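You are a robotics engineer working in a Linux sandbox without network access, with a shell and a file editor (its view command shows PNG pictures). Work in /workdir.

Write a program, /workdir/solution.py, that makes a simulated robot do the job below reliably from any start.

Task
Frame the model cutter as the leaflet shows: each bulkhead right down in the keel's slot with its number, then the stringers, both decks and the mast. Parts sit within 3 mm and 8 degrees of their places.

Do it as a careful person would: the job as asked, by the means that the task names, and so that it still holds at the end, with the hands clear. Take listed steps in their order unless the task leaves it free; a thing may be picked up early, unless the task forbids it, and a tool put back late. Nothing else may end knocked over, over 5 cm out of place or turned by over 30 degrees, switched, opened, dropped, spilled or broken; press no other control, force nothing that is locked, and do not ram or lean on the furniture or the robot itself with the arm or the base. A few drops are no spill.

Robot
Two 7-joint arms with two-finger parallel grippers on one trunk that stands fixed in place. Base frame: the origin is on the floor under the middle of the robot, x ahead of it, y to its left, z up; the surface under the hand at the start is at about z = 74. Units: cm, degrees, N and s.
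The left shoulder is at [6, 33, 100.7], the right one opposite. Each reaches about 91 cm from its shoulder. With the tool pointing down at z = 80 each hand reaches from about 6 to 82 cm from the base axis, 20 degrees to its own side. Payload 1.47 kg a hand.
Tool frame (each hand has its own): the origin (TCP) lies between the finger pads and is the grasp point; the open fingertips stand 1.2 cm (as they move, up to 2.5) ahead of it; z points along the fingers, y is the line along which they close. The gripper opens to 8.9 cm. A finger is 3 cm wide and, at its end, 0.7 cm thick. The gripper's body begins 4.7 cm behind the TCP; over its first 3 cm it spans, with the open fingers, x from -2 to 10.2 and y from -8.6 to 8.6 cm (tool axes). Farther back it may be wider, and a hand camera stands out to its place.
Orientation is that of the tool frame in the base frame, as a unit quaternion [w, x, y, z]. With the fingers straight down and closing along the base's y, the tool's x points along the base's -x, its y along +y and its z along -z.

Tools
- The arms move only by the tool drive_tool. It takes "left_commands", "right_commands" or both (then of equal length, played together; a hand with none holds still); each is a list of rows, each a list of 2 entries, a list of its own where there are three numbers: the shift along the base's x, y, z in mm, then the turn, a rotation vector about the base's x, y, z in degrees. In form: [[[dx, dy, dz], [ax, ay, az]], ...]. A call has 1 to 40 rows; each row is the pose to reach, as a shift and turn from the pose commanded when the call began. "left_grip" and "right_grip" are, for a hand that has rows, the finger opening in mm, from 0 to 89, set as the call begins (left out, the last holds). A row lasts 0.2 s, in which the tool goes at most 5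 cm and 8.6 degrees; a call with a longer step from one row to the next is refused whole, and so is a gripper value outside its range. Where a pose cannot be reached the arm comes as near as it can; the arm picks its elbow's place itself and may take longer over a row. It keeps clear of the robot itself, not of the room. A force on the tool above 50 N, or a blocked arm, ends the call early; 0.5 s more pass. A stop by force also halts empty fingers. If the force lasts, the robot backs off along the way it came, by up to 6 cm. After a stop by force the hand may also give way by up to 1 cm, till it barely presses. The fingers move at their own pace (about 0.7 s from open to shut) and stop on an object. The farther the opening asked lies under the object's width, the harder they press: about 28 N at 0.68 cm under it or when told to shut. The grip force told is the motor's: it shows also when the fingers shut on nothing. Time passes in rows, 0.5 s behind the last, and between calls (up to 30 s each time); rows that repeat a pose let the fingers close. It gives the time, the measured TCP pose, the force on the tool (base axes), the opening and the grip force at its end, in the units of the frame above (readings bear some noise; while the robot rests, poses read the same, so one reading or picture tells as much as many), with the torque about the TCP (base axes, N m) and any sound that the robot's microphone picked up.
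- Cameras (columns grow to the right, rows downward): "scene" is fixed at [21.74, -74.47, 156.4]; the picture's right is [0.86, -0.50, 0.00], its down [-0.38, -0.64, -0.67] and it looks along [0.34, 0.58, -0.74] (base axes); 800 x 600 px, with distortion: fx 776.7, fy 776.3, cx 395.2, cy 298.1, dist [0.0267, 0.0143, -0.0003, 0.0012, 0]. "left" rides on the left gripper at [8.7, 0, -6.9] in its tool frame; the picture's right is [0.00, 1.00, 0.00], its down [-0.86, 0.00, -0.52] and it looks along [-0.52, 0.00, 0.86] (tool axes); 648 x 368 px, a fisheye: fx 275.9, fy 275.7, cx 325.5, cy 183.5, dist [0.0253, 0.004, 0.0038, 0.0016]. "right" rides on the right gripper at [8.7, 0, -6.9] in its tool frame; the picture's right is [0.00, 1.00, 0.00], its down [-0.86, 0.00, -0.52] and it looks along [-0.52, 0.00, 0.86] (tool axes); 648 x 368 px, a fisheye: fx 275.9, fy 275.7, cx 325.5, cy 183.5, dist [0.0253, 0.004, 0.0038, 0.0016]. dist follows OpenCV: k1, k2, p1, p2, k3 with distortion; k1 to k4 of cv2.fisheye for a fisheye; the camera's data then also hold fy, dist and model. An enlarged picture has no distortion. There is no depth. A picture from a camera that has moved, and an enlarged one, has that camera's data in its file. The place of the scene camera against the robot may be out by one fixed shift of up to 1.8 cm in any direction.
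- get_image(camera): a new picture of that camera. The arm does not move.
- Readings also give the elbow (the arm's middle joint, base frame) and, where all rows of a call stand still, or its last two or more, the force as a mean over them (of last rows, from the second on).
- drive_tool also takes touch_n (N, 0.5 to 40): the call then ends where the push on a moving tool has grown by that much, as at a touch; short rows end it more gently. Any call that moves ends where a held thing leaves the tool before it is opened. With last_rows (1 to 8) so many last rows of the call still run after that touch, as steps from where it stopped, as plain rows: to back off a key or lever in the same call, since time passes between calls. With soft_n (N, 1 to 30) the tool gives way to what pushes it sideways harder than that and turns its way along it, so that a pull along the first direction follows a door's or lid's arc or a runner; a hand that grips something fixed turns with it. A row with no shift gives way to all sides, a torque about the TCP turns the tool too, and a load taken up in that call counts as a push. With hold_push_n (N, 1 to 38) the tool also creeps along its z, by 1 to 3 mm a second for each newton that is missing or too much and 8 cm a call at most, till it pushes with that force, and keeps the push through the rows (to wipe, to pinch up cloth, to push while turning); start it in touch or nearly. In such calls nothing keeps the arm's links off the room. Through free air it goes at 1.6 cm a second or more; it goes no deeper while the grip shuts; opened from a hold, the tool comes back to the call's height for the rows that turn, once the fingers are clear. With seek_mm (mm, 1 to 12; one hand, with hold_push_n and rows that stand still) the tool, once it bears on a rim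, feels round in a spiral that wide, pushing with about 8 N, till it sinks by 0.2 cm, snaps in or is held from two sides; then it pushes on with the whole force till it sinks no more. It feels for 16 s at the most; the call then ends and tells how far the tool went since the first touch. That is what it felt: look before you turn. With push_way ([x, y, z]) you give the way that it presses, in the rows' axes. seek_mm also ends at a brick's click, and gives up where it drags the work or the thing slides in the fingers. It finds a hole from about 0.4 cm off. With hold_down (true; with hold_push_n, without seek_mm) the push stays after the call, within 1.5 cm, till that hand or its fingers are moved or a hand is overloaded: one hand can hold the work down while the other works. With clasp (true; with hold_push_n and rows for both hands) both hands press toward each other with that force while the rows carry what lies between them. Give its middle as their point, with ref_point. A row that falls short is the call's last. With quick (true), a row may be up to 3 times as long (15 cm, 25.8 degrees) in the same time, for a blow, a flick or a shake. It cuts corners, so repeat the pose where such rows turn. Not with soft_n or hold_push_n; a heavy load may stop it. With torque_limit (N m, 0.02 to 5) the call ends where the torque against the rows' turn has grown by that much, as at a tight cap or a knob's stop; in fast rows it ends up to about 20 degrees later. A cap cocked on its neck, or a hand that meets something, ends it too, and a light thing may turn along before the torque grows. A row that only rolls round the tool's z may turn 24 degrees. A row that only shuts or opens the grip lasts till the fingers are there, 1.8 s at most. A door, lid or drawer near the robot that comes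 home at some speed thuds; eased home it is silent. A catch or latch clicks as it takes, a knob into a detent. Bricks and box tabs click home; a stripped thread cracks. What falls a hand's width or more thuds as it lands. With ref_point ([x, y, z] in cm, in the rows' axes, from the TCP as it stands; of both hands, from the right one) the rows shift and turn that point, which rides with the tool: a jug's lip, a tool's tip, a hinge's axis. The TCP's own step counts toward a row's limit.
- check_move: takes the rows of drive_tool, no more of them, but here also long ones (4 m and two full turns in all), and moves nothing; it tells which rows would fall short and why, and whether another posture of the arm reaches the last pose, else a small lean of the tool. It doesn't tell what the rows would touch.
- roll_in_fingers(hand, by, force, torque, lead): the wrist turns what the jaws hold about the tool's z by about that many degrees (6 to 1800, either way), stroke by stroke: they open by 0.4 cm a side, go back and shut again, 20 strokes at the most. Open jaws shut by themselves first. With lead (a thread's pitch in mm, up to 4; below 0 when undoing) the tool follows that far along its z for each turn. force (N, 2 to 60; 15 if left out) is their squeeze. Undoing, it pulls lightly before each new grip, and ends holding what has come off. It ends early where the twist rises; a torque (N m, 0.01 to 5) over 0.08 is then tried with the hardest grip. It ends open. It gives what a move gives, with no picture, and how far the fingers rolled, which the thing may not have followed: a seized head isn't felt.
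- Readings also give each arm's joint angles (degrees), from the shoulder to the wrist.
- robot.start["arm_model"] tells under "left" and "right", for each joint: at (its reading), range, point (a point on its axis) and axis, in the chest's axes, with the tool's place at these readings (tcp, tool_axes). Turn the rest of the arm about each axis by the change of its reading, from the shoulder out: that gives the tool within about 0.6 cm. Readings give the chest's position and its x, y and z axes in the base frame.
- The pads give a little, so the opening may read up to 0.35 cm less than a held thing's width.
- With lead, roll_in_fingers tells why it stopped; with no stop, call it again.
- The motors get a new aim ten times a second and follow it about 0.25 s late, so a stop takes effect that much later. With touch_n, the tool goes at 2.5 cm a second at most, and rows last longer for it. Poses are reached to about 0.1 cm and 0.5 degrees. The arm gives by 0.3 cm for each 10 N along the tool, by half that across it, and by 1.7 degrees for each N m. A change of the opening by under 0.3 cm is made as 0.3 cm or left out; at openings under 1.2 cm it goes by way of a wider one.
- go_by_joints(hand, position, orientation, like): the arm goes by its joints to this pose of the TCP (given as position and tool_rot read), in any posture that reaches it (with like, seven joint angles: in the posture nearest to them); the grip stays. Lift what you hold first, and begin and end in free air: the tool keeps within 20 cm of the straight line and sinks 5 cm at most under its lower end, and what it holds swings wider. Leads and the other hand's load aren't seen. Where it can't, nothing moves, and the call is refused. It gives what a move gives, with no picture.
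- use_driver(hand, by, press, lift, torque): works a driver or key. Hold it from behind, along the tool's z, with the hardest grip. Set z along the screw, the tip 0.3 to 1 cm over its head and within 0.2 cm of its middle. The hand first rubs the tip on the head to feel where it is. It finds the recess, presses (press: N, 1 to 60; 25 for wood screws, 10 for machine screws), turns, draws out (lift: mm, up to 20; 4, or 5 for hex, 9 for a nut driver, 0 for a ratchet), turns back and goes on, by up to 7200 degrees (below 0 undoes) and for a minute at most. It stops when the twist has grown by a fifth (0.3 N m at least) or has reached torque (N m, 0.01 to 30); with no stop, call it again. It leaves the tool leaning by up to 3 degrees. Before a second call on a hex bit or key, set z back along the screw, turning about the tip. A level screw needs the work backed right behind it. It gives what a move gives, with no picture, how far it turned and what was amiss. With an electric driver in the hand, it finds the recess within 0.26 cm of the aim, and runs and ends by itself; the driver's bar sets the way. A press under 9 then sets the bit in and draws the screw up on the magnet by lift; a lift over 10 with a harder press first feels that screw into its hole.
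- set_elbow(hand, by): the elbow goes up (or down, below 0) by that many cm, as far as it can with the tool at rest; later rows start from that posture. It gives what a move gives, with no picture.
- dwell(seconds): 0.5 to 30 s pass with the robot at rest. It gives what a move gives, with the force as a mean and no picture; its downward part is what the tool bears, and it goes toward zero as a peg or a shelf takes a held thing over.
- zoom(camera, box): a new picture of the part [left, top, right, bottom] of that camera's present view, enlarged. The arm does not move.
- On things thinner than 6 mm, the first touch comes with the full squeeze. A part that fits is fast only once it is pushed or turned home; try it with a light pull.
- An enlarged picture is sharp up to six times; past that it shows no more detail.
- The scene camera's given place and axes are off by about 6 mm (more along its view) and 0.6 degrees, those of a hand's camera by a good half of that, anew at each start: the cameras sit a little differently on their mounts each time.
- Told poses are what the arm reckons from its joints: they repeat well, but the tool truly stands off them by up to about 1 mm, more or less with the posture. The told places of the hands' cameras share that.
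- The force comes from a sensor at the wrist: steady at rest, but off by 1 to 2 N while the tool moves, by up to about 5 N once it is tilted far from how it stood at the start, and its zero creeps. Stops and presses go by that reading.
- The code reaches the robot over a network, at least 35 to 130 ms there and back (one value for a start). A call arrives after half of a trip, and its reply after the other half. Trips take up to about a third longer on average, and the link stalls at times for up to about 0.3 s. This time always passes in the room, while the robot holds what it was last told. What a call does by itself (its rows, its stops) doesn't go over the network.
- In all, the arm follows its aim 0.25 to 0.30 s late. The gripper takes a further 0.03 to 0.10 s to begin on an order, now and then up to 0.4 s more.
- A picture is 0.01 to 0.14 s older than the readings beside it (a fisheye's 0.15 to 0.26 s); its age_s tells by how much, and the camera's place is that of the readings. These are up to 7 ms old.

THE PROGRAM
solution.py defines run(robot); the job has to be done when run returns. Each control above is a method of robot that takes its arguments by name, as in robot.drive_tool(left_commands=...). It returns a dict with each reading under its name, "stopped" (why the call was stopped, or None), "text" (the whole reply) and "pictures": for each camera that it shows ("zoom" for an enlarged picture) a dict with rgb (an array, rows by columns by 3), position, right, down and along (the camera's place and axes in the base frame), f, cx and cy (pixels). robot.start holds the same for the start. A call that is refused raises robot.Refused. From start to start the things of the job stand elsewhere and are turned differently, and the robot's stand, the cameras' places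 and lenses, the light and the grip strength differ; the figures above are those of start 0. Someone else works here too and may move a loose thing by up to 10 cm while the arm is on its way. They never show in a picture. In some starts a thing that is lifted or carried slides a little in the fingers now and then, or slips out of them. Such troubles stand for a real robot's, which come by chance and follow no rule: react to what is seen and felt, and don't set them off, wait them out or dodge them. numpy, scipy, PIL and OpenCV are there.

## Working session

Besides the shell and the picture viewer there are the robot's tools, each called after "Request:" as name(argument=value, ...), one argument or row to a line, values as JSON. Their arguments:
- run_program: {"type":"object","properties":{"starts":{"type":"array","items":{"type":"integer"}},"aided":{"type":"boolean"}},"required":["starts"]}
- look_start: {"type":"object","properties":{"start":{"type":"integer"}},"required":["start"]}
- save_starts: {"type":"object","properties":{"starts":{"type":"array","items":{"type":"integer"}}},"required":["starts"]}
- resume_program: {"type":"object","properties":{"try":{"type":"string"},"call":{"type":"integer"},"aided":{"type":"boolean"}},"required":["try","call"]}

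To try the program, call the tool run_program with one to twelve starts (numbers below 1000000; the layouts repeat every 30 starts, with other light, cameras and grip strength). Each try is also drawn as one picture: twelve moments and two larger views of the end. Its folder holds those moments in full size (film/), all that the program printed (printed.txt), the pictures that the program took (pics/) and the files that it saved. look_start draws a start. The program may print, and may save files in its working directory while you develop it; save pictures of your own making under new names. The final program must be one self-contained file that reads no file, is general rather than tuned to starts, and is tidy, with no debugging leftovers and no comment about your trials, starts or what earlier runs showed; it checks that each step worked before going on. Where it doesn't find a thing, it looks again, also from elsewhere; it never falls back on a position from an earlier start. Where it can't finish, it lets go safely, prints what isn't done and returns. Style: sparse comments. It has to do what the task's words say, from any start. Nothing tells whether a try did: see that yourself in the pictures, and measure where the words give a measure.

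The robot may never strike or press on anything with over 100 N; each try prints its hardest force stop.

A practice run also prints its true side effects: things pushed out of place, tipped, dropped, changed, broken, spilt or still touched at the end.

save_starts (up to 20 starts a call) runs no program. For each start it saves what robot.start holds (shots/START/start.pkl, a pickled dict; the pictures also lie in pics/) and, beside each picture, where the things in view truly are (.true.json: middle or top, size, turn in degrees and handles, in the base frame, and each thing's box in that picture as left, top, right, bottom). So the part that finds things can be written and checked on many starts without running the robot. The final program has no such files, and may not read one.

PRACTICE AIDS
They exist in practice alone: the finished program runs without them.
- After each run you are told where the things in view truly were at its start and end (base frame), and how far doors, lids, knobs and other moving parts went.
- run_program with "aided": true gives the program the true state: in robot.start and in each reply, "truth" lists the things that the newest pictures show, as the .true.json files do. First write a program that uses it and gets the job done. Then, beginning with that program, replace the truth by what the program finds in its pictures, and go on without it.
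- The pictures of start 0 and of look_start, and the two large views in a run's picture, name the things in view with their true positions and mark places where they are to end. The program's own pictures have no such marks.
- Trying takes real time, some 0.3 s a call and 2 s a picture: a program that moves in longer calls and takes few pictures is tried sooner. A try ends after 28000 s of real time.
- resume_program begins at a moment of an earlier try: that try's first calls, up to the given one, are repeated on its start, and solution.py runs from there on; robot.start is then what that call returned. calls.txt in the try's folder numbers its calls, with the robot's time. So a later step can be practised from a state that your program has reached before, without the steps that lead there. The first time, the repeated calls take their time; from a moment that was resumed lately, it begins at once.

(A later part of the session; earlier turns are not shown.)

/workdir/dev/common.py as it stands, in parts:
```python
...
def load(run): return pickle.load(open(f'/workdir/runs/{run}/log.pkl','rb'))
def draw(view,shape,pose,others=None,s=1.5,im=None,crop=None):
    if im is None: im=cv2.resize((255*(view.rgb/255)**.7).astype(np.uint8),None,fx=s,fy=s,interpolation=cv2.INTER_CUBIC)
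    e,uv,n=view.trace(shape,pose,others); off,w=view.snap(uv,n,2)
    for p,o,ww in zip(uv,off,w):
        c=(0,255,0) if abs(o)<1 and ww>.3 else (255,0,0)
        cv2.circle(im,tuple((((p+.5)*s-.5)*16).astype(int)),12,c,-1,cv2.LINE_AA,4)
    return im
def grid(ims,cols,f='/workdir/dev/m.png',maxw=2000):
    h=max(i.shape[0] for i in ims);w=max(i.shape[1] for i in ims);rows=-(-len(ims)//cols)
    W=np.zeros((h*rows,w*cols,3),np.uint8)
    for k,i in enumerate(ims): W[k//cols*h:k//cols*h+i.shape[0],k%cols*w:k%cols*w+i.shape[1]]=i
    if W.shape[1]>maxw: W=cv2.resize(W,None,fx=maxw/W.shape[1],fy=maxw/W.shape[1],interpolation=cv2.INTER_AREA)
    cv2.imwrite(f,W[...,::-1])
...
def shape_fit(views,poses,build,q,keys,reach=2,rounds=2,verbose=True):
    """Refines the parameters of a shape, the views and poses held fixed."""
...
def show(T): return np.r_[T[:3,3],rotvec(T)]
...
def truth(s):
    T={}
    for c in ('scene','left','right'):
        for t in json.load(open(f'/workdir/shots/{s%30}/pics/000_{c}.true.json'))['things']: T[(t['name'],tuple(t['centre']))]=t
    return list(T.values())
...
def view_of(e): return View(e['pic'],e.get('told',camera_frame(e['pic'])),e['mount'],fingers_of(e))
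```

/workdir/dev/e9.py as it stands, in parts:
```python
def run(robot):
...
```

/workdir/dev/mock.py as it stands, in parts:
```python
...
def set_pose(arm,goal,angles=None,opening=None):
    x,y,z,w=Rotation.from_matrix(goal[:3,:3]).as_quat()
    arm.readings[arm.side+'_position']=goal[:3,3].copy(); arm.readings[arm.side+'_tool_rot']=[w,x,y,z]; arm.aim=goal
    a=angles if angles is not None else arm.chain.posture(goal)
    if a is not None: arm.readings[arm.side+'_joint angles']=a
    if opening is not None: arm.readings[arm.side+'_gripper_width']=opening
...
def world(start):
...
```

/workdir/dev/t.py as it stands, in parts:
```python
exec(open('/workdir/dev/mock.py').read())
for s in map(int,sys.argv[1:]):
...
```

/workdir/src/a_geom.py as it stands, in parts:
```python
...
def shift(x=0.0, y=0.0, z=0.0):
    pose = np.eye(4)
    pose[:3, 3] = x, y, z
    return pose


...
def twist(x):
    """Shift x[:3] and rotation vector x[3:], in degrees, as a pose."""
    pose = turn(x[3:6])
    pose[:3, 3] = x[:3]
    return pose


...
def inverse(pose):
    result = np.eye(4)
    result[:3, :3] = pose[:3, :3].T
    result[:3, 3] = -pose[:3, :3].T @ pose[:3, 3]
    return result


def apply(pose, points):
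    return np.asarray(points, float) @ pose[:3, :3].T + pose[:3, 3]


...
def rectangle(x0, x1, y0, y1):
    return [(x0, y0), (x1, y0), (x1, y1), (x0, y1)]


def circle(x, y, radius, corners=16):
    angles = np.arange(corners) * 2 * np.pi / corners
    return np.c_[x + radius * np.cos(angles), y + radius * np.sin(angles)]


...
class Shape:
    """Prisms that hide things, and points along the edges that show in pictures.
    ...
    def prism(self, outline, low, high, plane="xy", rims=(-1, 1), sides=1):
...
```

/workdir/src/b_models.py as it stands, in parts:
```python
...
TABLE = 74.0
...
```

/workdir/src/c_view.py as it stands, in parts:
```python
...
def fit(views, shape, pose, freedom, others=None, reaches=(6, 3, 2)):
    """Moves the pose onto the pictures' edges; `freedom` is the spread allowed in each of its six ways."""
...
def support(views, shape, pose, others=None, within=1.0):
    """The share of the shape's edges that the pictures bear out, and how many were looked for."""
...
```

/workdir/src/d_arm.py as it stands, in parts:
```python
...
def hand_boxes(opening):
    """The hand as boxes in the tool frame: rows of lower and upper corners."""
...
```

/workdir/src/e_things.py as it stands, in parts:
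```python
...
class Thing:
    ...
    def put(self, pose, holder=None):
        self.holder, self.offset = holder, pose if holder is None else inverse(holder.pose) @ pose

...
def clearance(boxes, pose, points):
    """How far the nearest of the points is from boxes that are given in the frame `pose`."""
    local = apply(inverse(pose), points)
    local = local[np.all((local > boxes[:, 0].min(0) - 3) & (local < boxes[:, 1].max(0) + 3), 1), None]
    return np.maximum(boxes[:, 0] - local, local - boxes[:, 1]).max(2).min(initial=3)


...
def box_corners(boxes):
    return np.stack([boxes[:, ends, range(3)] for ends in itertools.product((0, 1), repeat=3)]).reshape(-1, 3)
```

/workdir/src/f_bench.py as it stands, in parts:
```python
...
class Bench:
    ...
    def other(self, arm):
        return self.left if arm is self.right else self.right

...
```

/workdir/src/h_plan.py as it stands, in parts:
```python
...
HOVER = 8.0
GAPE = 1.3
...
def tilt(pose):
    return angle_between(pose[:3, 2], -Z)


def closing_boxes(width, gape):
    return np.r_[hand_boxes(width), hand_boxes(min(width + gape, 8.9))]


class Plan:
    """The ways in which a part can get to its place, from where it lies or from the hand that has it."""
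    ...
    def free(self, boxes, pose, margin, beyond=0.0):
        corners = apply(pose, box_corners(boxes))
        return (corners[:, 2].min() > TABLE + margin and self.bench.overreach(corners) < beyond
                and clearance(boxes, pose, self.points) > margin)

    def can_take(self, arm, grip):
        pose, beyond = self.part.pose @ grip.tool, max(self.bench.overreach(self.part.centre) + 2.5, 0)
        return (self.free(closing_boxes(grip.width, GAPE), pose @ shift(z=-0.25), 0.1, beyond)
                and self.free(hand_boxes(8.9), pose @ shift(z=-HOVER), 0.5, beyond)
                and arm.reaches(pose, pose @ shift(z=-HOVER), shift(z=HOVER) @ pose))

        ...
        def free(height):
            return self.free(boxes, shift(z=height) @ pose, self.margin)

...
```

```bash
cd /workdir; cat dev/common.py dev/sv.py dev/lg.py; for s in 1 6; do echo == $s; cat runs/017_start$s/notes.txt | cut -c1-190 | grep -v ' spot'; done
```

```text
import pickle,sys,os,time,glob
for f in sorted(glob.glob('/workdir/src/[a-z]_*.py')): exec(compile(open(f).read(),f,'exec'))
np.set_printoptions(precision=3,suppress=True,linewidth=170)
def load(run): return pickle.load(open(f'/workdir/runs/{run}/log.pkl','rb'))
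def draw(view,shape,pose,others=None,s=1.5,im=None,crop=None):
    if im is None: im=cv2.resize((255*(view.rgb/255)**.7).astype(np.uint8),None,fx=s,fy=s,interpolation=cv2.INTER_CUBIC)
    e,uv,n=view.trace(shape,pose,others); off,w=view.snap(uv,n,2)
    for p,o,ww in zip(uv,off,w):
        c=(0,255,0) if abs(o)<1 and ww>.3 else (255,0,0)
        cv2.circle(im,tuple((((p+.5)*s-.5)*16).astype(int)),12,c,-1,cv2.LINE_AA,4)
    return im
def grid(ims,cols,f='/workdir/dev/m.png',maxw=2000):
    h=max(i.shape[0] for i in ims);w=max(i.shape[1] for i in ims);rows=-(-len(ims)//cols)
    W=np.zeros((h*rows,w*cols,3),np.uint8)
    for k,i in enumerate(ims): W[k//cols*h:k//cols*h+i.shape[0],k%cols*w:k%cols*w+i.shape[1]]=i
    if W.shape[1]>maxw: W=cv2.resize(W,None,fx=maxw/W.shape[1],fy=maxw/W.shape[1],interpolation=cv2.INTER_AREA)
    cv2.imwrite(f,W[...,::-1])
def ortho(view,frame,ra,rb,s=60):
    ga=np.arange(ra[0],ra[1],1/s); gb=np.arange(rb[1],rb[0],-1/s)
    P=np.stack(np.broadcast_arrays(ga[None],gb[:,None],0.),-1)
    uv=view.project(apply(frame,P)).astype(np.float32)
    return cv2.remap(view.rgb,uv,None,cv2.INTER_CUBIC),view.covers(uv,1)
def ruled(im,ra,rb,s,step=1.):
    im=(255*(np.clip(im,0,255)/255.)**.7).astype(np.uint8); ov=im.copy()
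    for x in np.arange(np.ceil(ra[0]),ra[1],step):
        a=int(round((x-ra[0])*s)); cv2.line(ov,(a,0),(a,im.shape[0]),(0,255,255),1)
        for i in (im,ov): cv2.putText(i,f'{x:g}',(a+2,12),0,.4,(255,255,0))
    for y in np.arange(np.ceil(rb[0]),rb[1],step):
        a=int(round((rb[1]-y)*s)); cv2.line(ov,(0,a),(im.shape[1],a),(0,255,255),1)
        for i in (im,ov): cv2.putText(i,f'{y:g}',(2,a-2),0,.4,(255,255,0))
    return cv2.addWeighted(im,.7,ov,.3,0)
def shape_fit(views,poses,build,q,keys,reach=2,rounds=2,verbose=True):
    """Refines the parameters of a shape, the views and poses held fixed."""
    q=dict(q)
    for _ in range(rounds):
        s=build(q); counts=[]
        orig=Shape._edge
        def rec(self,a,b,f,g,w=1):
            r=orig(self,a,b,f,g,w); counts.append(len(r)); return r
        Shape._edge=rec; s=build(q); Shape._edge=orig
        def again(qq):
            it=iter(counts)
            def fixed(self,a,b,f,g,w=1):
                n=next(it); rows=np.empty((n,4,3)); rows[:,0]=a+(np.arange(n)[:,None]+.5)/n*(b-a); rows[:,1:]=unit(b-a),f,g; return rows
            Shape._edge=fixed; r=build(qq); Shape._edge=orig; return r.edges[:,0]
        P0=s.edges[:,0]; D=np.stack([(again({**q,k:q[k]+1e-3})-P0)/1e-3 for k in keys],-1)
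        idx={tuple(r.ravel().round(6)):i for i,r in enumerate(s.edges)}
        F=[]
        for v,T in zip(views,poses):
            e,uv,n=v.trace(s,T); off,w=v.snap(uv,n,reach)
            F.append((np.array([idx[tuple(r.ravel().round(6))] for r in e],int),n,(uv*n).sum(1)+off,w))
        def res(x):
            P=P0+D@x
            return np.concatenate([(v.project(apply(T,P[i]))*n).sum(1)-t for v,T,(i,n,t,w) in zip(views,poses,F)]),np.concatenate([f[3] for f in F])
        x=solve(res,np.zeros(len(keys)),np.full(len(keys),.3),reach/2)
        for k,d in zip(keys,x): q[k]+=d
    if verbose: print({k:round(float(q[k]),3) for k in keys})
    return q
def calib(views,shape,pose,mount,reaches=(12,8,4,2),prior=None):
    prior=vec(2,2,.01,.01,.01,3, .5,.5,.5,.6,.6,.6) if prior is None else prior
    x=np.zeros(12); m0=mount.copy()
    for reach in reaches:
        mount[:]=m0@twist(x[6:]); F=[pairs(v,shape,pose@twist(x[:6]),None,reach) for v in views]
        def res(x):
            mount[:]=m0@twist(x[6:]); T=pose@twist(x[:6])
            return np.concatenate([(v.project(apply(T,p))*n).sum(1)-t for v,(p,n,t,w) in zip(views,F)]),np.concatenate([f[3] for f in F])
        x=solve(res,x,prior,reach/2)
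    mount[:]=m0@twist(x[6:])
    return pose@twist(x[:6])
def show(T): return np.r_[T[:3,3],rotvec(T)]
import json
def truth(s):
    T={}
    for c in ('scene','left','right'):
        for t in json.load(open(f'/workdir/shots/{s%30}/pics/000_{c}.true.json'))['things']: T[(t['name'],tuple(t['centre']))]=t
    return list(T.values())
def fingers_of(e):
    f=Shape()
    for low,high in hand_boxes(e['opening'])[2:]: f.block(rectangle(low[0]-.1,high[0]+.1,low[1]-.06,high[1]+.06),low[2],high[2]+.1)
    return Shape().add(f,e['tool'])
def view_of(e): return View(e['pic'],e.get('told',camera_frame(e['pic'])),e['mount'],fingers_of(e))
exec(open('/workdir/dev/common.py').read())
L=load(sys.argv[1]); cols=int(sys.argv[2]); ims=[]
shapes={f'bulkhead {n}':bulkhead_shape(n) for n in BULKHEADS}
shapes.update({'first stringer':stringer_shape(),'second stringer':stringer_shape(),'mast':mast_shape(),'keel':keel_shape(),'rack':rack_shape(),
 'fore deck':deck_shape([(-3.7, 0.8), (-1.1, 2.5), (3.7, 3.8)], 1.75),'aft deck':deck_shape([(-3.5, 4.4), (1.3, 3.4), (3.5, 2.6)], -1.55)})
for i in sys.argv[3:]:
    raw=i.endswith('r'); e=L[int(i.rstrip('rk'))]
    im=(255*(e['pic']['rgb']/255)**.7).astype(np.uint8)
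    if not raw and 'part' in e: im=draw(view_of(e),shapes[e['name']],e['part'],s=1,im=im)
    if i.endswith('k'): im=draw(view_of(e),shapes['keel'],e['keel'],s=1,im=im)
    cv2.putText(im,i+' '+e['tag'],(5,20),0,.6,(0,255,255),2); ims.append(im)
grid(ims,cols)
import sys,pickle,numpy as np
from PIL import Image
# usage: lg.py run cols tagprefix [scale]
L=pickle.load(open(f'/workdir/runs/{sys.argv[1]}/log.pkl','rb')); cols=int(sys.argv[2])
ims=[Image.fromarray(e['pic']['rgb']) for e in L if any(e['tag'].startswith(t) for t in sys.argv[3].split(','))]
w=max(i.width for i in ims);h=max(i.height for i in ims)
rows=(len(ims)+cols-1)//cols
W=Image.new('RGB',(w*cols,h*rows))
for k,i in enumerate(ims): W.paste(i,((k%cols)*w,(k//cols)*h))
if W.width>2000: W=W.resize((2000,int(W.height*2000/W.width)),Image.LANCZOS)
W.save('/workdir/dev/m.png')
== 1
[4 39] calibrate left 4 0.02
[8 64] calibrate right 4 0.02
[12 84] rack [0.89 0.93 0.88 0.95 0.97 0.9 0.93 0.93 0.91] [6 3 7 1 9 2 8 4 5] 0.95
[19 96] PICK bulkhead 1 right 0.00 0.50 [0 0 -0.89 0 -180 0] 0.00
[20 105] locate bulkhead 1 0.69 [0.03 0.04 0 -0 0.02 -0.01]
[20 114] grasp None 0.50 0.52 [-0 0.03 -0.08 -0.16 0.02 -0.06] [0.1 0.3 0]
[20 122] DROP bulkhead 1 way [57.61 -3.89 93.79]
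[20 124] TROUBLE dropped for the test
[23 142] recognised bulkhead 1 (0.98 474) [57.75 -3.98 81.2 -0.04 -0.15 -28.55]
[26 176] confirmed (0.99 500) [57.77 -3.98 81.22 0.02 0.06 -28.38]
[26 176] PICK bulkhead 1 right 0.00 0.50 [0 0 -0.89 180 -0 -0] 0.00
[27 181] locate bulkhead 1 0.94 [0.01 -0.03 0 0 0.02 -0.05]
[27 190] grasp None 0.50 0.48 [0.03 0.03 -0.08 0 -0.02 0.2] [0.2 0.1 -0.2]
[27 198] TROUBLE the right arm did not get to its goal: stopped (right hand): the held thing left the tool; the commanded pose is now the measured one
[30 216] recognised bulkhead 1 (0.94 539) [55.87 8.2 74.27 61.12 81.65 81.79]
[33 246] confirmed (0.91 742) [55.86 8.15 74.26 60.38 81.4 81.61]
[33 246] PICK bulkhead 1 right 2.50 5.60 [0 1.94 -2.8 90 0 0] 0.00
[34 257] locate bulkhead 1 0.95 [0 0.02 0.02 0 0.08 -0.1]
[34 266] grasp None 5.60 5.60 [-0.01 -0.02 -0 0.16 -0.08 -0.03] [0.9 0.4 2.5]
[34 269] PASS bulkhead 1 1.47 0.50 [-2.96 -0 -3.49 109.58 0 142.8] [41.3 4.69 91.24 94.78 -53.47 -114.39]
[35 281] held bulkhead 1 0.89 [-0.04 0.02 -0.02 -0.01 0.08 0.04]
[36 288] locate bulkhead 1 0.91 [0.01 -0.02 -0.03 0.1 -0 0.03]
[36 297] grasp None 0.50 0.52 [0.03 -0 -0.1 -0.17 -0.09 0.12] [-0.2 -0.2 -0.4]
[36 301] PASS bulkhead 1 1.47 0.50 [1.04 0 1.17 178.46 -0 -23.49] [44.48 1.99 98.89 25.4 46.72 -89.93]
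[36 308] TROUBLE the robot refused a move: it found no way there; nothing moved
== 6
[4 36] calibrate left 4 0.01
[8 61] calibrate right 4 0.03
[13 85] rack [0.92 0.92 0.92 0.97 0.98 0.88 0.88 0.91 0.85] [6 3 7 1 9 2 8 4 5] 0.97
[21 110] PICK bulkhead 1 right 0.00 0.50 [0 0 -0.89 180 -0 -0] 0.00
[22 116] locate bulkhead 1 0.84 [-0.11 0.02 0.01 -0 0.01 -0.04]
[22 124] grasp None 0.50 0.53 [-0.03 0.02 -0.08 -0.08 -0.09 0.09] [0.3 0.6 -0.2]
[22 136] DROP bulkhead 1 way [60.05 -0.73 93.84]
[22 138] TROUBLE dropped for the test
[25 157] recognised bulkhead 1 (0.49 668) [49.03 -0.96 76.99 -103.95 -6.77 139.8]
[28 186] confirmed (0.36 557) [49.08 -0.97 77.02 -105.25 -5.48 140.78]
[31 200] recognised bulkhead 1 (0.93 661) [48.92 -1.03 76.52 1.05 -75.27 1.3]
[34 231] confirmed (0.93 562) [48.96 -1.01 76.52 1.05 -75.31 1.49]
[34 231] PICK bulkhead 1 right 0.98 0.50 [2.73 0 0.03 166.3 -0 -68.88] 30.31
[35 237] locate bulkhead 1 1.00 [-0 0.07 0.01 -0.19 -0.04 -0.05]
[35 245] grasp None 0.50 0.48 [0.01 0.03 -0.15 -0.06 0.19 0.12] [0.1 0.1 -0.2]
[36 256] held bulkhead 1 0.98 [0.01 -0.07 0.02 0.01 0.32 -0]
[36 256]   keel 0.90 [0.14 0.2 0.01 0.02 -0.05 0.27]
[38 261] measure bulkhead 1 0.91 0.96 [-0.14 -0.19 -0.01 0.04 -0.04 -0.89] (0.67 51) (0.98 147) [0.01 -0.04 -0.08 0.13 0.1 -0.49]
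[39 268] held bulkhead 1 1.00 [0.02 -0 0.08 -0.04 0.16 0.02]
[39 268]   keel 0.92 [-0.05 -0.01 -0 0.01 -0.01 -0.02]
[40 271] held bulkhead 1 1.00 [0.02 -0 0.07 -0.04 0.17 0.02]
[40 271]   keel 0.89 [0.04 0.09 0 -0.01 -0 0.25]
[40 278]   push [0 0] 1.15 [-0.01 -0.07 1.18 0.04 -0.09 0.25] [-0.1 0.7 -0.2] False
[41 284] SEATED bulkhead 1 0.93 [0.01 -0.04 0 0.36 -0.04 -0.32]
[41 284] PICK bulkhead 2 right 0.00 0.50 [0 0 -0.89 180 -0 -0] 0.00
[42 292] locate bulkhead 2 0.91 [-0.03 0.01 0.01 -0.01 0.01 -0]
[42 300] grasp None 0.50 0.53 [-0 -0.02 -0.06 -0.17 -0.02 -0.07] [-0.1 0.2 -0.3]
[42 304] DROP bulkhead 2 lift [47.37 -13.28 87.99]
[42 306] TROUBLE dropped for the test
[45 323] recognised bulkhead 2 (0.77 814) [45 -13.54 76.54 -66.64 -73.64 73.55]
[48 350] confirmed (0.83 801) [44.98 -13.57 76.53 -66.8 -73.65 73.54]
[48 350] TROUBLE no hand can take the bulkhead 2
[48 350] PICK bulkhead 3 right 0.00 0.50 [0 0 -0.89 180 -0 -0] 0.00
[49 357] locate bulkhead 3 0.90 [-0 0.07 0 -0 -0.01 0]
[49 365] grasp None 0.50 0.53 [-0.03 -0.02 -0.08 0.24 0.1 0.13] [0.1 0.2 0]
[49 378] DROP bulkhead 3 hover [61.95 -7.9 88.04]
[49 380] TROUBLE dropped for the test
[52 399] recognised bulkhead 3 (0.91 911) [61.85 -12.69 81.25 -0.73 127 -127.32]
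[55 427] confirmed (0.87 1002) [61.83 -12.68 81.3 -0.48 126.87 -127.27]
[55 427] TROUBLE no hand can take the bulkhead 3
[55 427] PICK bulkhead 4 right 1.47 0.50 [0 0 1.21 0 -180 0] 0.00
[56 433] locate bulkhead 4 0.95 [0.01 -0.02 0 0 -0.01 -0.02]
[56 441] grasp None 0.50 0.53 [0.02 -0.01 -0.1 -0 -0.01 0.13] [1 0.7 -0.3]
[56 448] DROP bulkhead 4 way [53.74 -17.82 94.21]
[56 450] TROUBLE dropped for the test
[59 468] recognised bulkhead 4 (0.85 830) [49.39 -14.65 76.73 -72.99 -12.75 43.13]
[62 498] confirmed (0.80 984) [49.41 -14.63 76.75 -72.94 -12.57 43.13]
[62 498] TROUBLE no hand can take the bulkhead 4
```

```bash
cd /workdir; cat > dev/why.py <<'EOF'
exec(open('/workdir/dev/mock.py').read())
def world_at(run,idx):
    L=load(run); e=L[idx]; b=world(int(run.split('start')[1])%30)
    hold={'keel':b.keel,'rack':b.rack,'left':b.left,'right':b.right,None:None}
    a=hold[e['hand']]; set_pose(a,e['tool'],opening=e['opening']); set_pose(b.other(a),e['other'][0],opening=e['other'][1])
    for t in [b.keel,b.rack]+b.parts:
        if t.name in e['world']: p,h=e['world'][t.name]; t.put(p,hold[h])
        else: t.holder=t.offset=None
    return b
def why(b,part):
    plan=Plan(b,part); from collections import Counter; C=Counter(); best=[]
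    for g in part.grips:
        pose=part.pose@g.tool
        if tilt(pose)>62: C['tilt']+=1; continue
        bx=closing_boxes(g.width,GAPE); p=pose@shift(z=-.25)
        c=clearance(bx,p,plan.points); z=apply(p,box_corners(bx))[:,2].min()-TABLE
        best.append((min(c,z),g.cost,g.width,tilt(pose),c,z))
        if z<.1: C['table']+=1
        elif c<.1: C['clear']+=1
        elif not plan.free(hand_boxes(8.9),pose@shift(z=-HOVER),.5,3): C['hover']+=1
        elif not any(plan.can_take(a,g) for a in b.arms): C['reach']+=1
        else: C['ok']+=1
    print(part.name,dict(C)); print(np.array(sorted(best,reverse=True)[:5]))
if __name__=='__main__' and len(sys.argv)==1:
  for idx,n,p in ((48,2,[44.98,-13.57,76.53,-66.8,-73.65,73.54]),(55,3,[61.83,-12.68,81.3,-0.48,126.87,-127.27]),(62,4,[49.41,-14.63,76.75,-72.94,-12.57,43.13])):
    b=world_at('017_start6',idx); part=b.bulkheads[n-1]; part.put(twist(np.array(p))); print(part.pose[:3]); why(b,part)
EOF
python dev/why.py; python dev/sv.py 017_start6 3 46r 47r 53r 54r 60r 61r
```

```text
[[ -0.101   0.005  -0.995  44.98 ]
 [  0.995  -0.003  -0.101 -13.57 ]
 [ -0.004  -1.     -0.005  76.53 ]]
bulkhead 2 {'tilt': 540, 'clear': 24}
[[-0.239  2.167  7.2   20.276 -0.239  1.729]
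 [-0.305  2.833  7.2   39.726 -0.305  1.685]
 [-0.556  2.5    6.7    0.345 -0.556  2.548]
 [-0.556  2.5    6.7    0.345 -0.556  2.548]
 [-0.715  2.833  7.2   40.275 -0.715  1.672]]
[[ -1.     -0.      0.007  61.83 ]
 [ -0.007  -0.003  -1.    -12.68 ]
 [  0.     -1.      0.003  81.3  ]]
bulkhead 3 {'tilt': 580, 'clear': 12}
[[-0.455  2.833  6.4   39.992 -0.455  6.437]
 [-0.455  2.833  6.4   39.992 -0.455  5.994]
 [-0.465  2.5    6.4    0.181 -0.465  7.307]
 [-0.465  2.5    6.4    0.181 -0.465  7.307]
 [-0.466  2.833  6.4   40.009 -0.466  6.437]]
[[  0.746  -0.387  -0.543  49.41 ]
 [  0.618   0.095   0.781 -14.63 ]
 [ -0.25   -0.917   0.31   76.75 ]]
bulkhead 4 {'tilt': 574, 'clear': 6, 'table': 6}
[[-0.209  2.5    6.4   23.463 -0.209  0.183]
 [-0.532  1.5    6.4   23.463 -0.298 -0.532]
 [-0.745  2.833  6.4   30.302 -0.745  0.109]
 [-0.858  2.167  6.4   18.65  -0.858  0.211]
 [-1.446  2.167  6.4   39.059 -1.446 -0.56 ]]
```

View /workdir/dev/m.png

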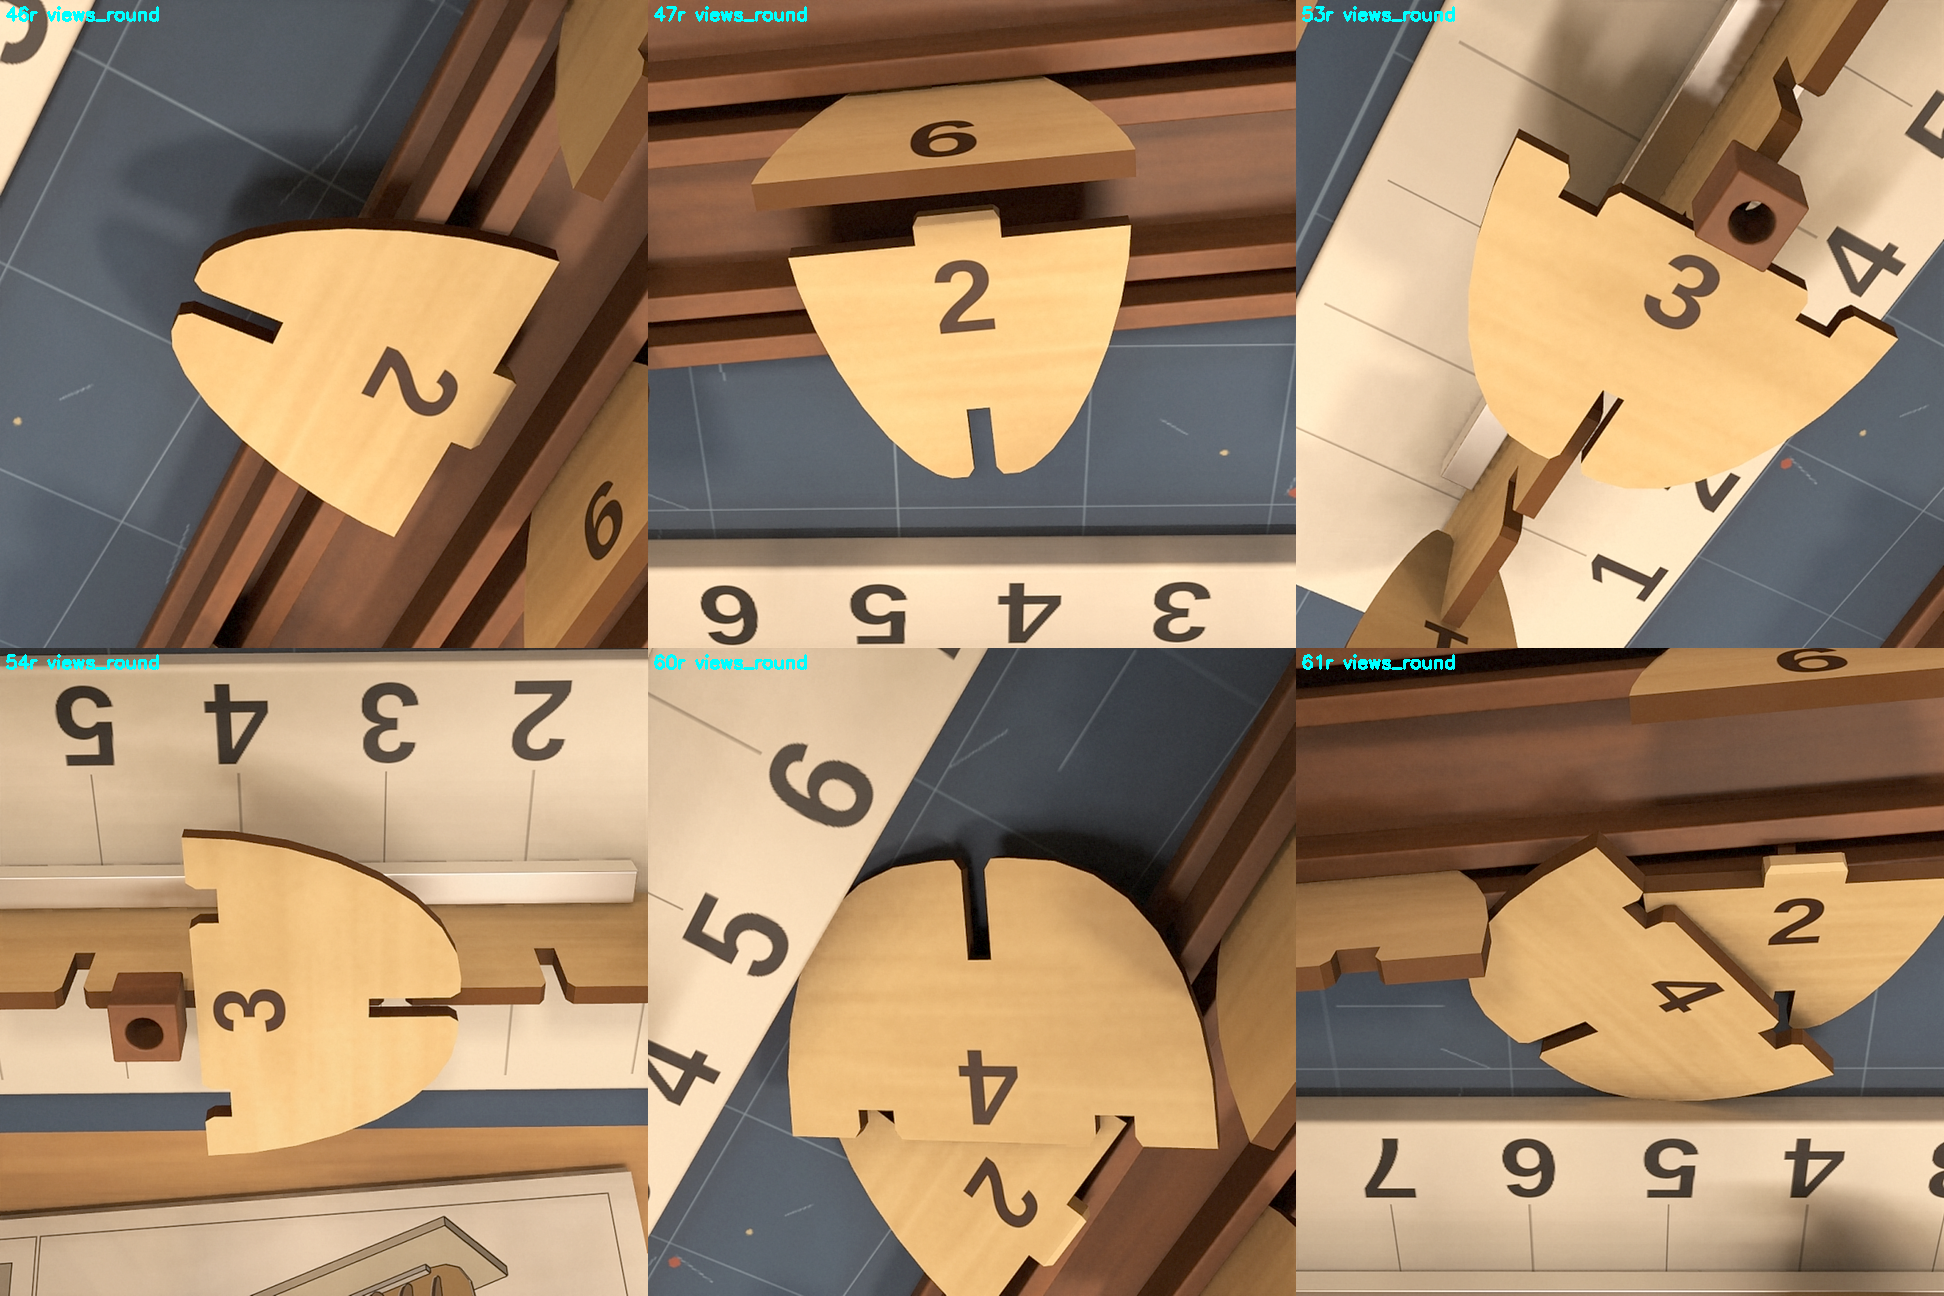

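```bash
cd /workdir; tail -12 runs/017_start1/calls.txt | cut -c1-420; cat > /tmp/rail.py <<'EOF'
exec(open('/workdir/dev/common.py').read())
L=load('017_start6')
def build(q):
    shape = Shape(0.3, mahogany=True)
    shape.prism(rectangle(-17.48, 17.48, -6.03, 6.03), 0, q['b'], rims=(1,), sides=0)
    for row, side in itertools.product((-4.8, 0, 4.8), (-1, 1)):
        shape.prism(rectangle(-16.95, 16.95, row + q['i'] * side, row + q['o'] * side), 0.7, q['h'], rims=(1,), sides=0)
    return shape
vs=[view_of(L[i]) for i in (43,44,45,46,47,48)]; T=L[46]['world']['rack'][0]
for h in (2.0,2.2,2.3,2.4,2.5,2.6):
    s=build(dict(b=.74,i=.35,o=.9,h=h)); P=fit(vs,s,T,(.2,.2,0,0,0,1)); print(h,support(vs,s,P),show(inverse(T)@P))
print([t for t in truth(6) if 'rack' in t['name']])
EOF
python /tmp/rail.py
```

```text
133 286.0 s go_by_joints
134 287.2 s drive_tool
135 288.3 s drive_tool
136 288.4 s zoom
137 291.1 s drive_tool
138 295.4 s drive_tool
139 296.6 s drive_tool
140 297.9 s drive_tool
141 301.3 s drive_tool
142 305.8 s go_by_joints
143 307.1 s drive_tool
144 308.2 s drive_tool
2.0 (np.float64(0.20729723448756682), 4303) [ 0.022 -0.018  0.     0.     0.    -0.216]
2.2 (np.float64(0.4911785462244178), 4251) [ 0.037 -0.02   0.     0.     0.     0.265]
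2.3 (np.float64(0.47455230914231855), 4244) [ 0.032 -0.002  0.     0.     0.     0.283]
2.4 (np.float64(0.24964605946201038), 4238) [0.034 0.033 0.    0.    0.    0.226]
2.5 (np.float64(0.24294187425860023), 4215) [ 0.026  0.023  0.     0.     0.    -0.204]
2.6 (np.float64(0.23832221163012393), 4196) [ 0.025 -0.003  0.     0.     0.     0.012]
[{'name': 'bulkhead rack', 'centre': [42.2, -15.2, 75.7], 'size': [37.9, 12.4, 3.4], 'yaw': -85.0, 'tilt': 0, 'foot_top_z': [74.0, 77.4], 'box': [228, 5, 554, 152]}]
```

```bash
cd /workdir; cat > /tmp/rail.py <<'EOF'
exec(open('/workdir/dev/common.py').read())
def build(q):
    shape = Shape(0.3, mahogany=True)
    shape.prism(rectangle(-q['L'], q['L'], -q['W'], q['W']), 0, q['b'], rims=(1,), sides=0)
    for row, side in itertools.product((-4.8, 0, 4.8), (-1, 1)):
        shape.prism(rectangle(-q['l'], q['l'], row + q['i'] * side, row + q['o'] * side), 0.7, q['h'], rims=(1,), sides=0)
    shape.prism(rectangle(17.5, q['X'], q['y0'], q['y1']), 0, q['b'], rims=(1,), sides=0)
    return shape.prism(circle(19, 4.8, q['r']), 0.7, q['H'], rims=(1,))
for run,idx in (('017_start6',(10,11,12,13,23,24,25,26,27,28,43,44,45,46,47,48)),('017_start1',(9,10,11,12,21,22,23,24,25,26))):
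    L=load(run); vs=[view_of(L[i]) for i in idx]; T=L[23]['world']['rack'][0]
    q=dict(b=.74,i=.35,o=.9,h=2.25,L=17.48,W=6.03,l=16.95,X=20.4,y0=3.4,y1=6.2,r=.9,H=3.4)
    for _ in range(2):
        P=fit(vs,build(q),T,(.2,.2,0,0,0,1)); q=shape_fit(vs,[P]*len(vs),build,q,list(q),reach=4)
        print(support(vs,build(q),P),show(inverse(T)@P))
    if run.endswith('6'): grid([draw(vs[k],build(q),P,s=1) for k in (1,2,3,10,13,14)],3)
EOF
python /tmp/rail.py
```

```text
{'b': 0.776, 'i': 0.326, 'o': 0.898, 'h': 2.246, 'L': 17.473, 'W': 6.145, 'l': 16.983, 'X': 20.344, 'y0': 3.378, 'y1': 6.153, 'r': 0.877, 'H': 3.416}
(np.float64(0.5253744208598211), 9281) [ 0.    -0.002  0.     0.     0.     0.154]
{'b': 0.751, 'i': 0.325, 'o': 0.897, 'h': 2.247, 'L': 17.477, 'W': 6.192, 'l': 16.989, 'X': 20.353, 'y0': 3.383, 'y1': 6.158, 'r': 0.885, 'H': 3.425}
(np.float64(0.5668639053254438), 9295) [-0.002 -0.003  0.     0.     0.     0.127]
{'b': 0.721, 'i': 0.339, 'o': 0.902, 'h': 2.259, 'L': 17.492, 'W': 6.156, 'l': 17.0, 'X': 20.434, 'y0': 3.386, 'y1': 6.154, 'r': 0.909, 'H': 3.414}
(np.float64(0.5969098712446352), 5825) [-0.024 -0.022  0.     0.     0.    -0.007]
{'b': 0.715, 'i': 0.338, 'o': 0.901, 'h': 2.269, 'L': 17.494, 'W': 6.158, 'l': 17.0, 'X': 20.433, 'y0': 3.371, 'y1': 6.143, 'r': 0.909, 'H': 3.432}
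(np.float64(0.6028173853289813), 5821) [-0.022 -0.015  0.     0.     0.    -0.002]
```

View /workdir/dev/m.png

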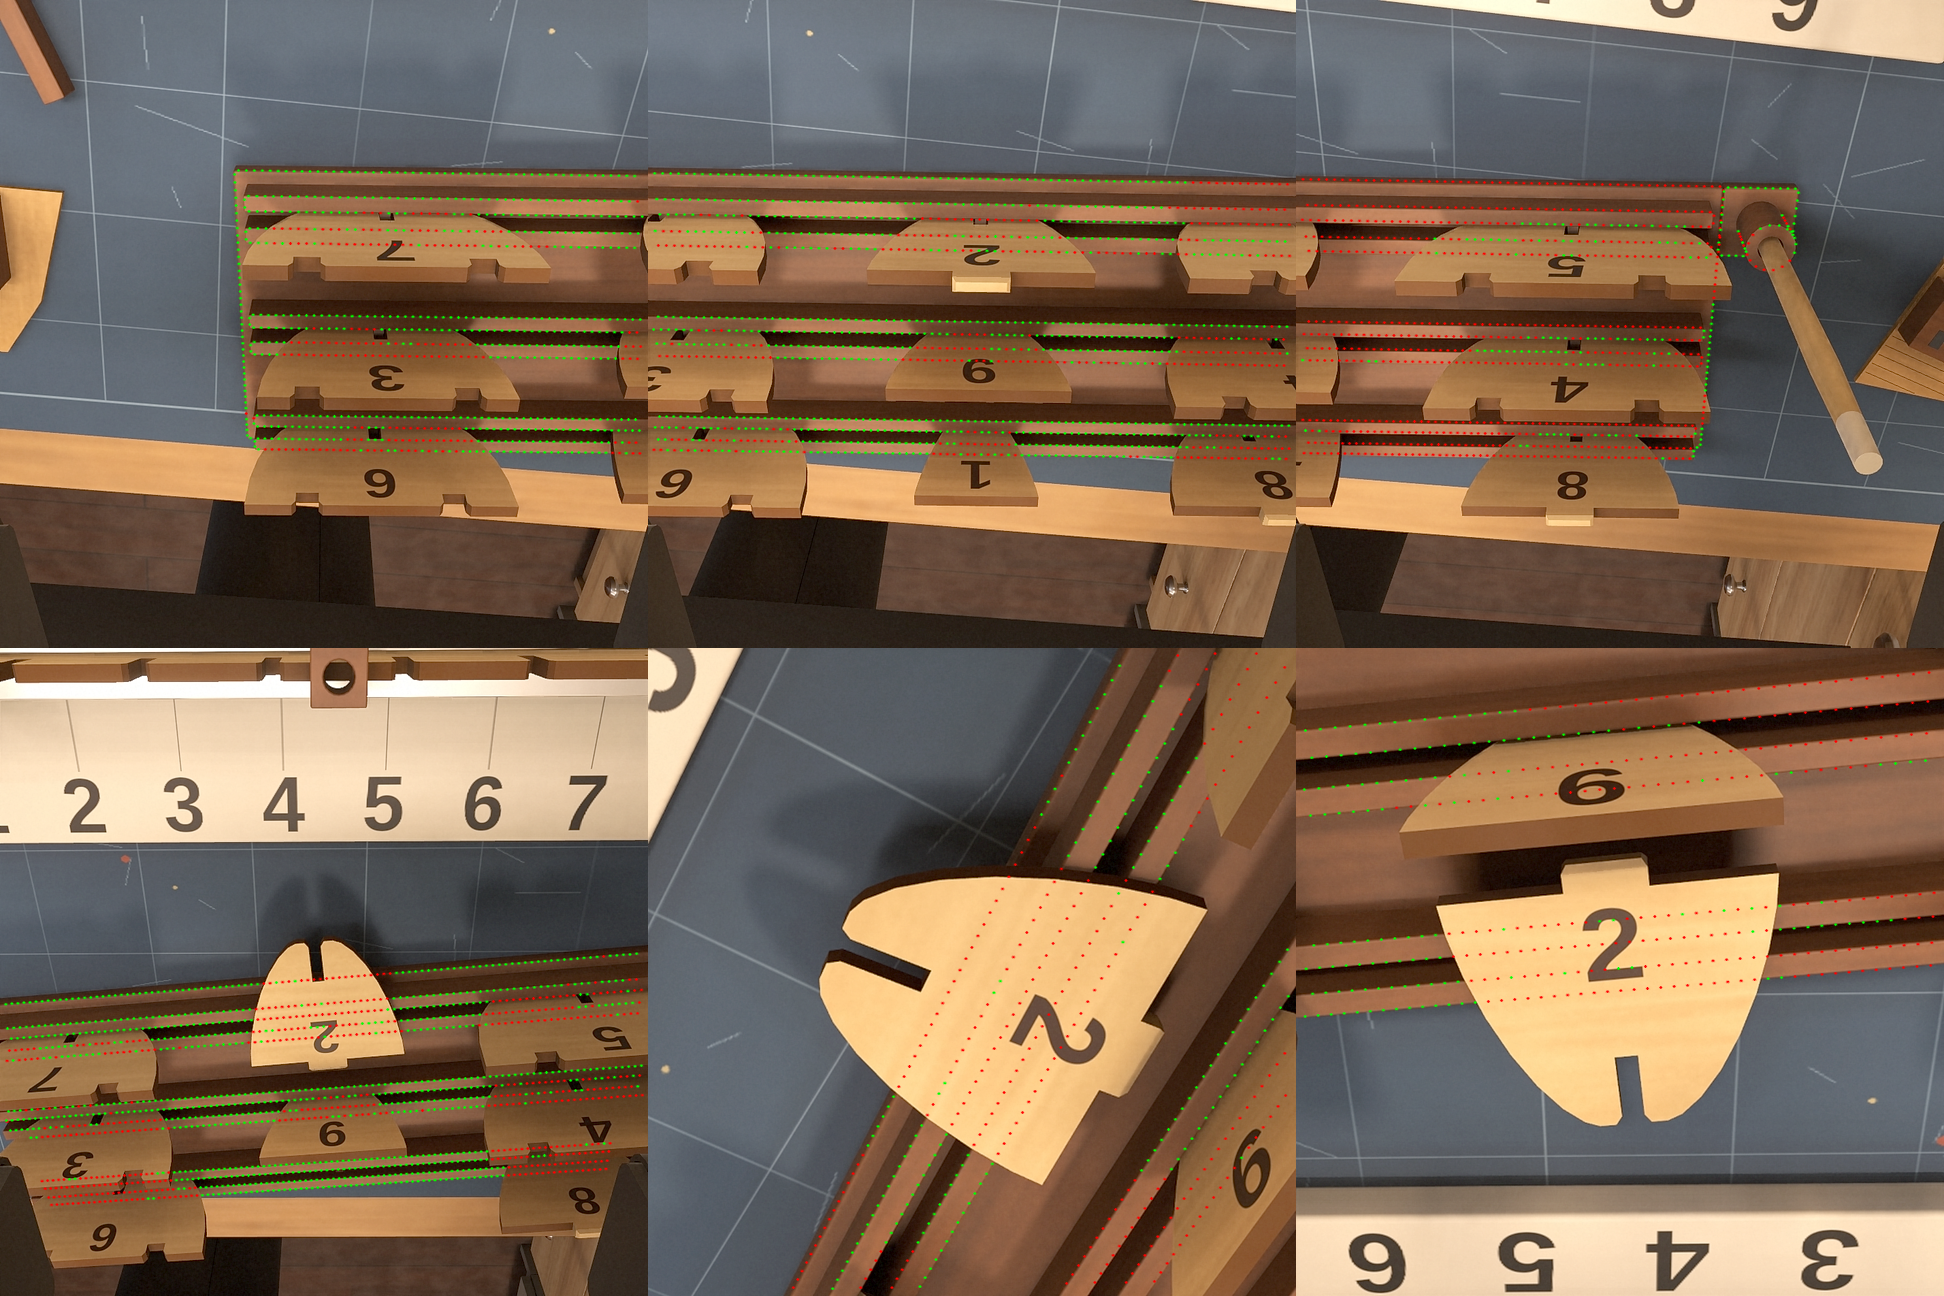

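```bash
cd /workdir; python - <<'EOF'
exec(open('/workdir/dev/common.py').read())
ims=[cv2.imread(f'shots/{s}/pics/000_scene.png')[60:560,:,::-1] for s in (3,6,14,22)]
grid(ims,2)
from collections import defaultdict
D=defaultdict(list)
for s in range(30):
    T=truth(s); k=[t for t in T if 'cutter keel' in t['name']][0]
    for t in T: D[t['name']].append(np.array(t['centre'][:2])-k['centre'][:2])
for n,v in D.items():
    if 'number' not in n: v=np.array(v); print(n[:40],len(v),v.min(0),v.max(0))
EOF
```

```text
cutter keel 30 [0. 0.] [0. 0.]
stringer 60 [-17.3 -32.8] [16.8 35.7]
pointed fore deck 30 [-26.6  18.9] [-13.1  34.2]
blunt aft deck 30 [-27.1 -30.8] [-14.  -23.3]
wooden mast 30 [-20.2 -23.4] [-11.3 -13. ]
bulkhead rack 8 [-22.2  -4.2] [-17.7   4.8]
mast 22 [-14.8  38. ] [-5.8 44.4]
```

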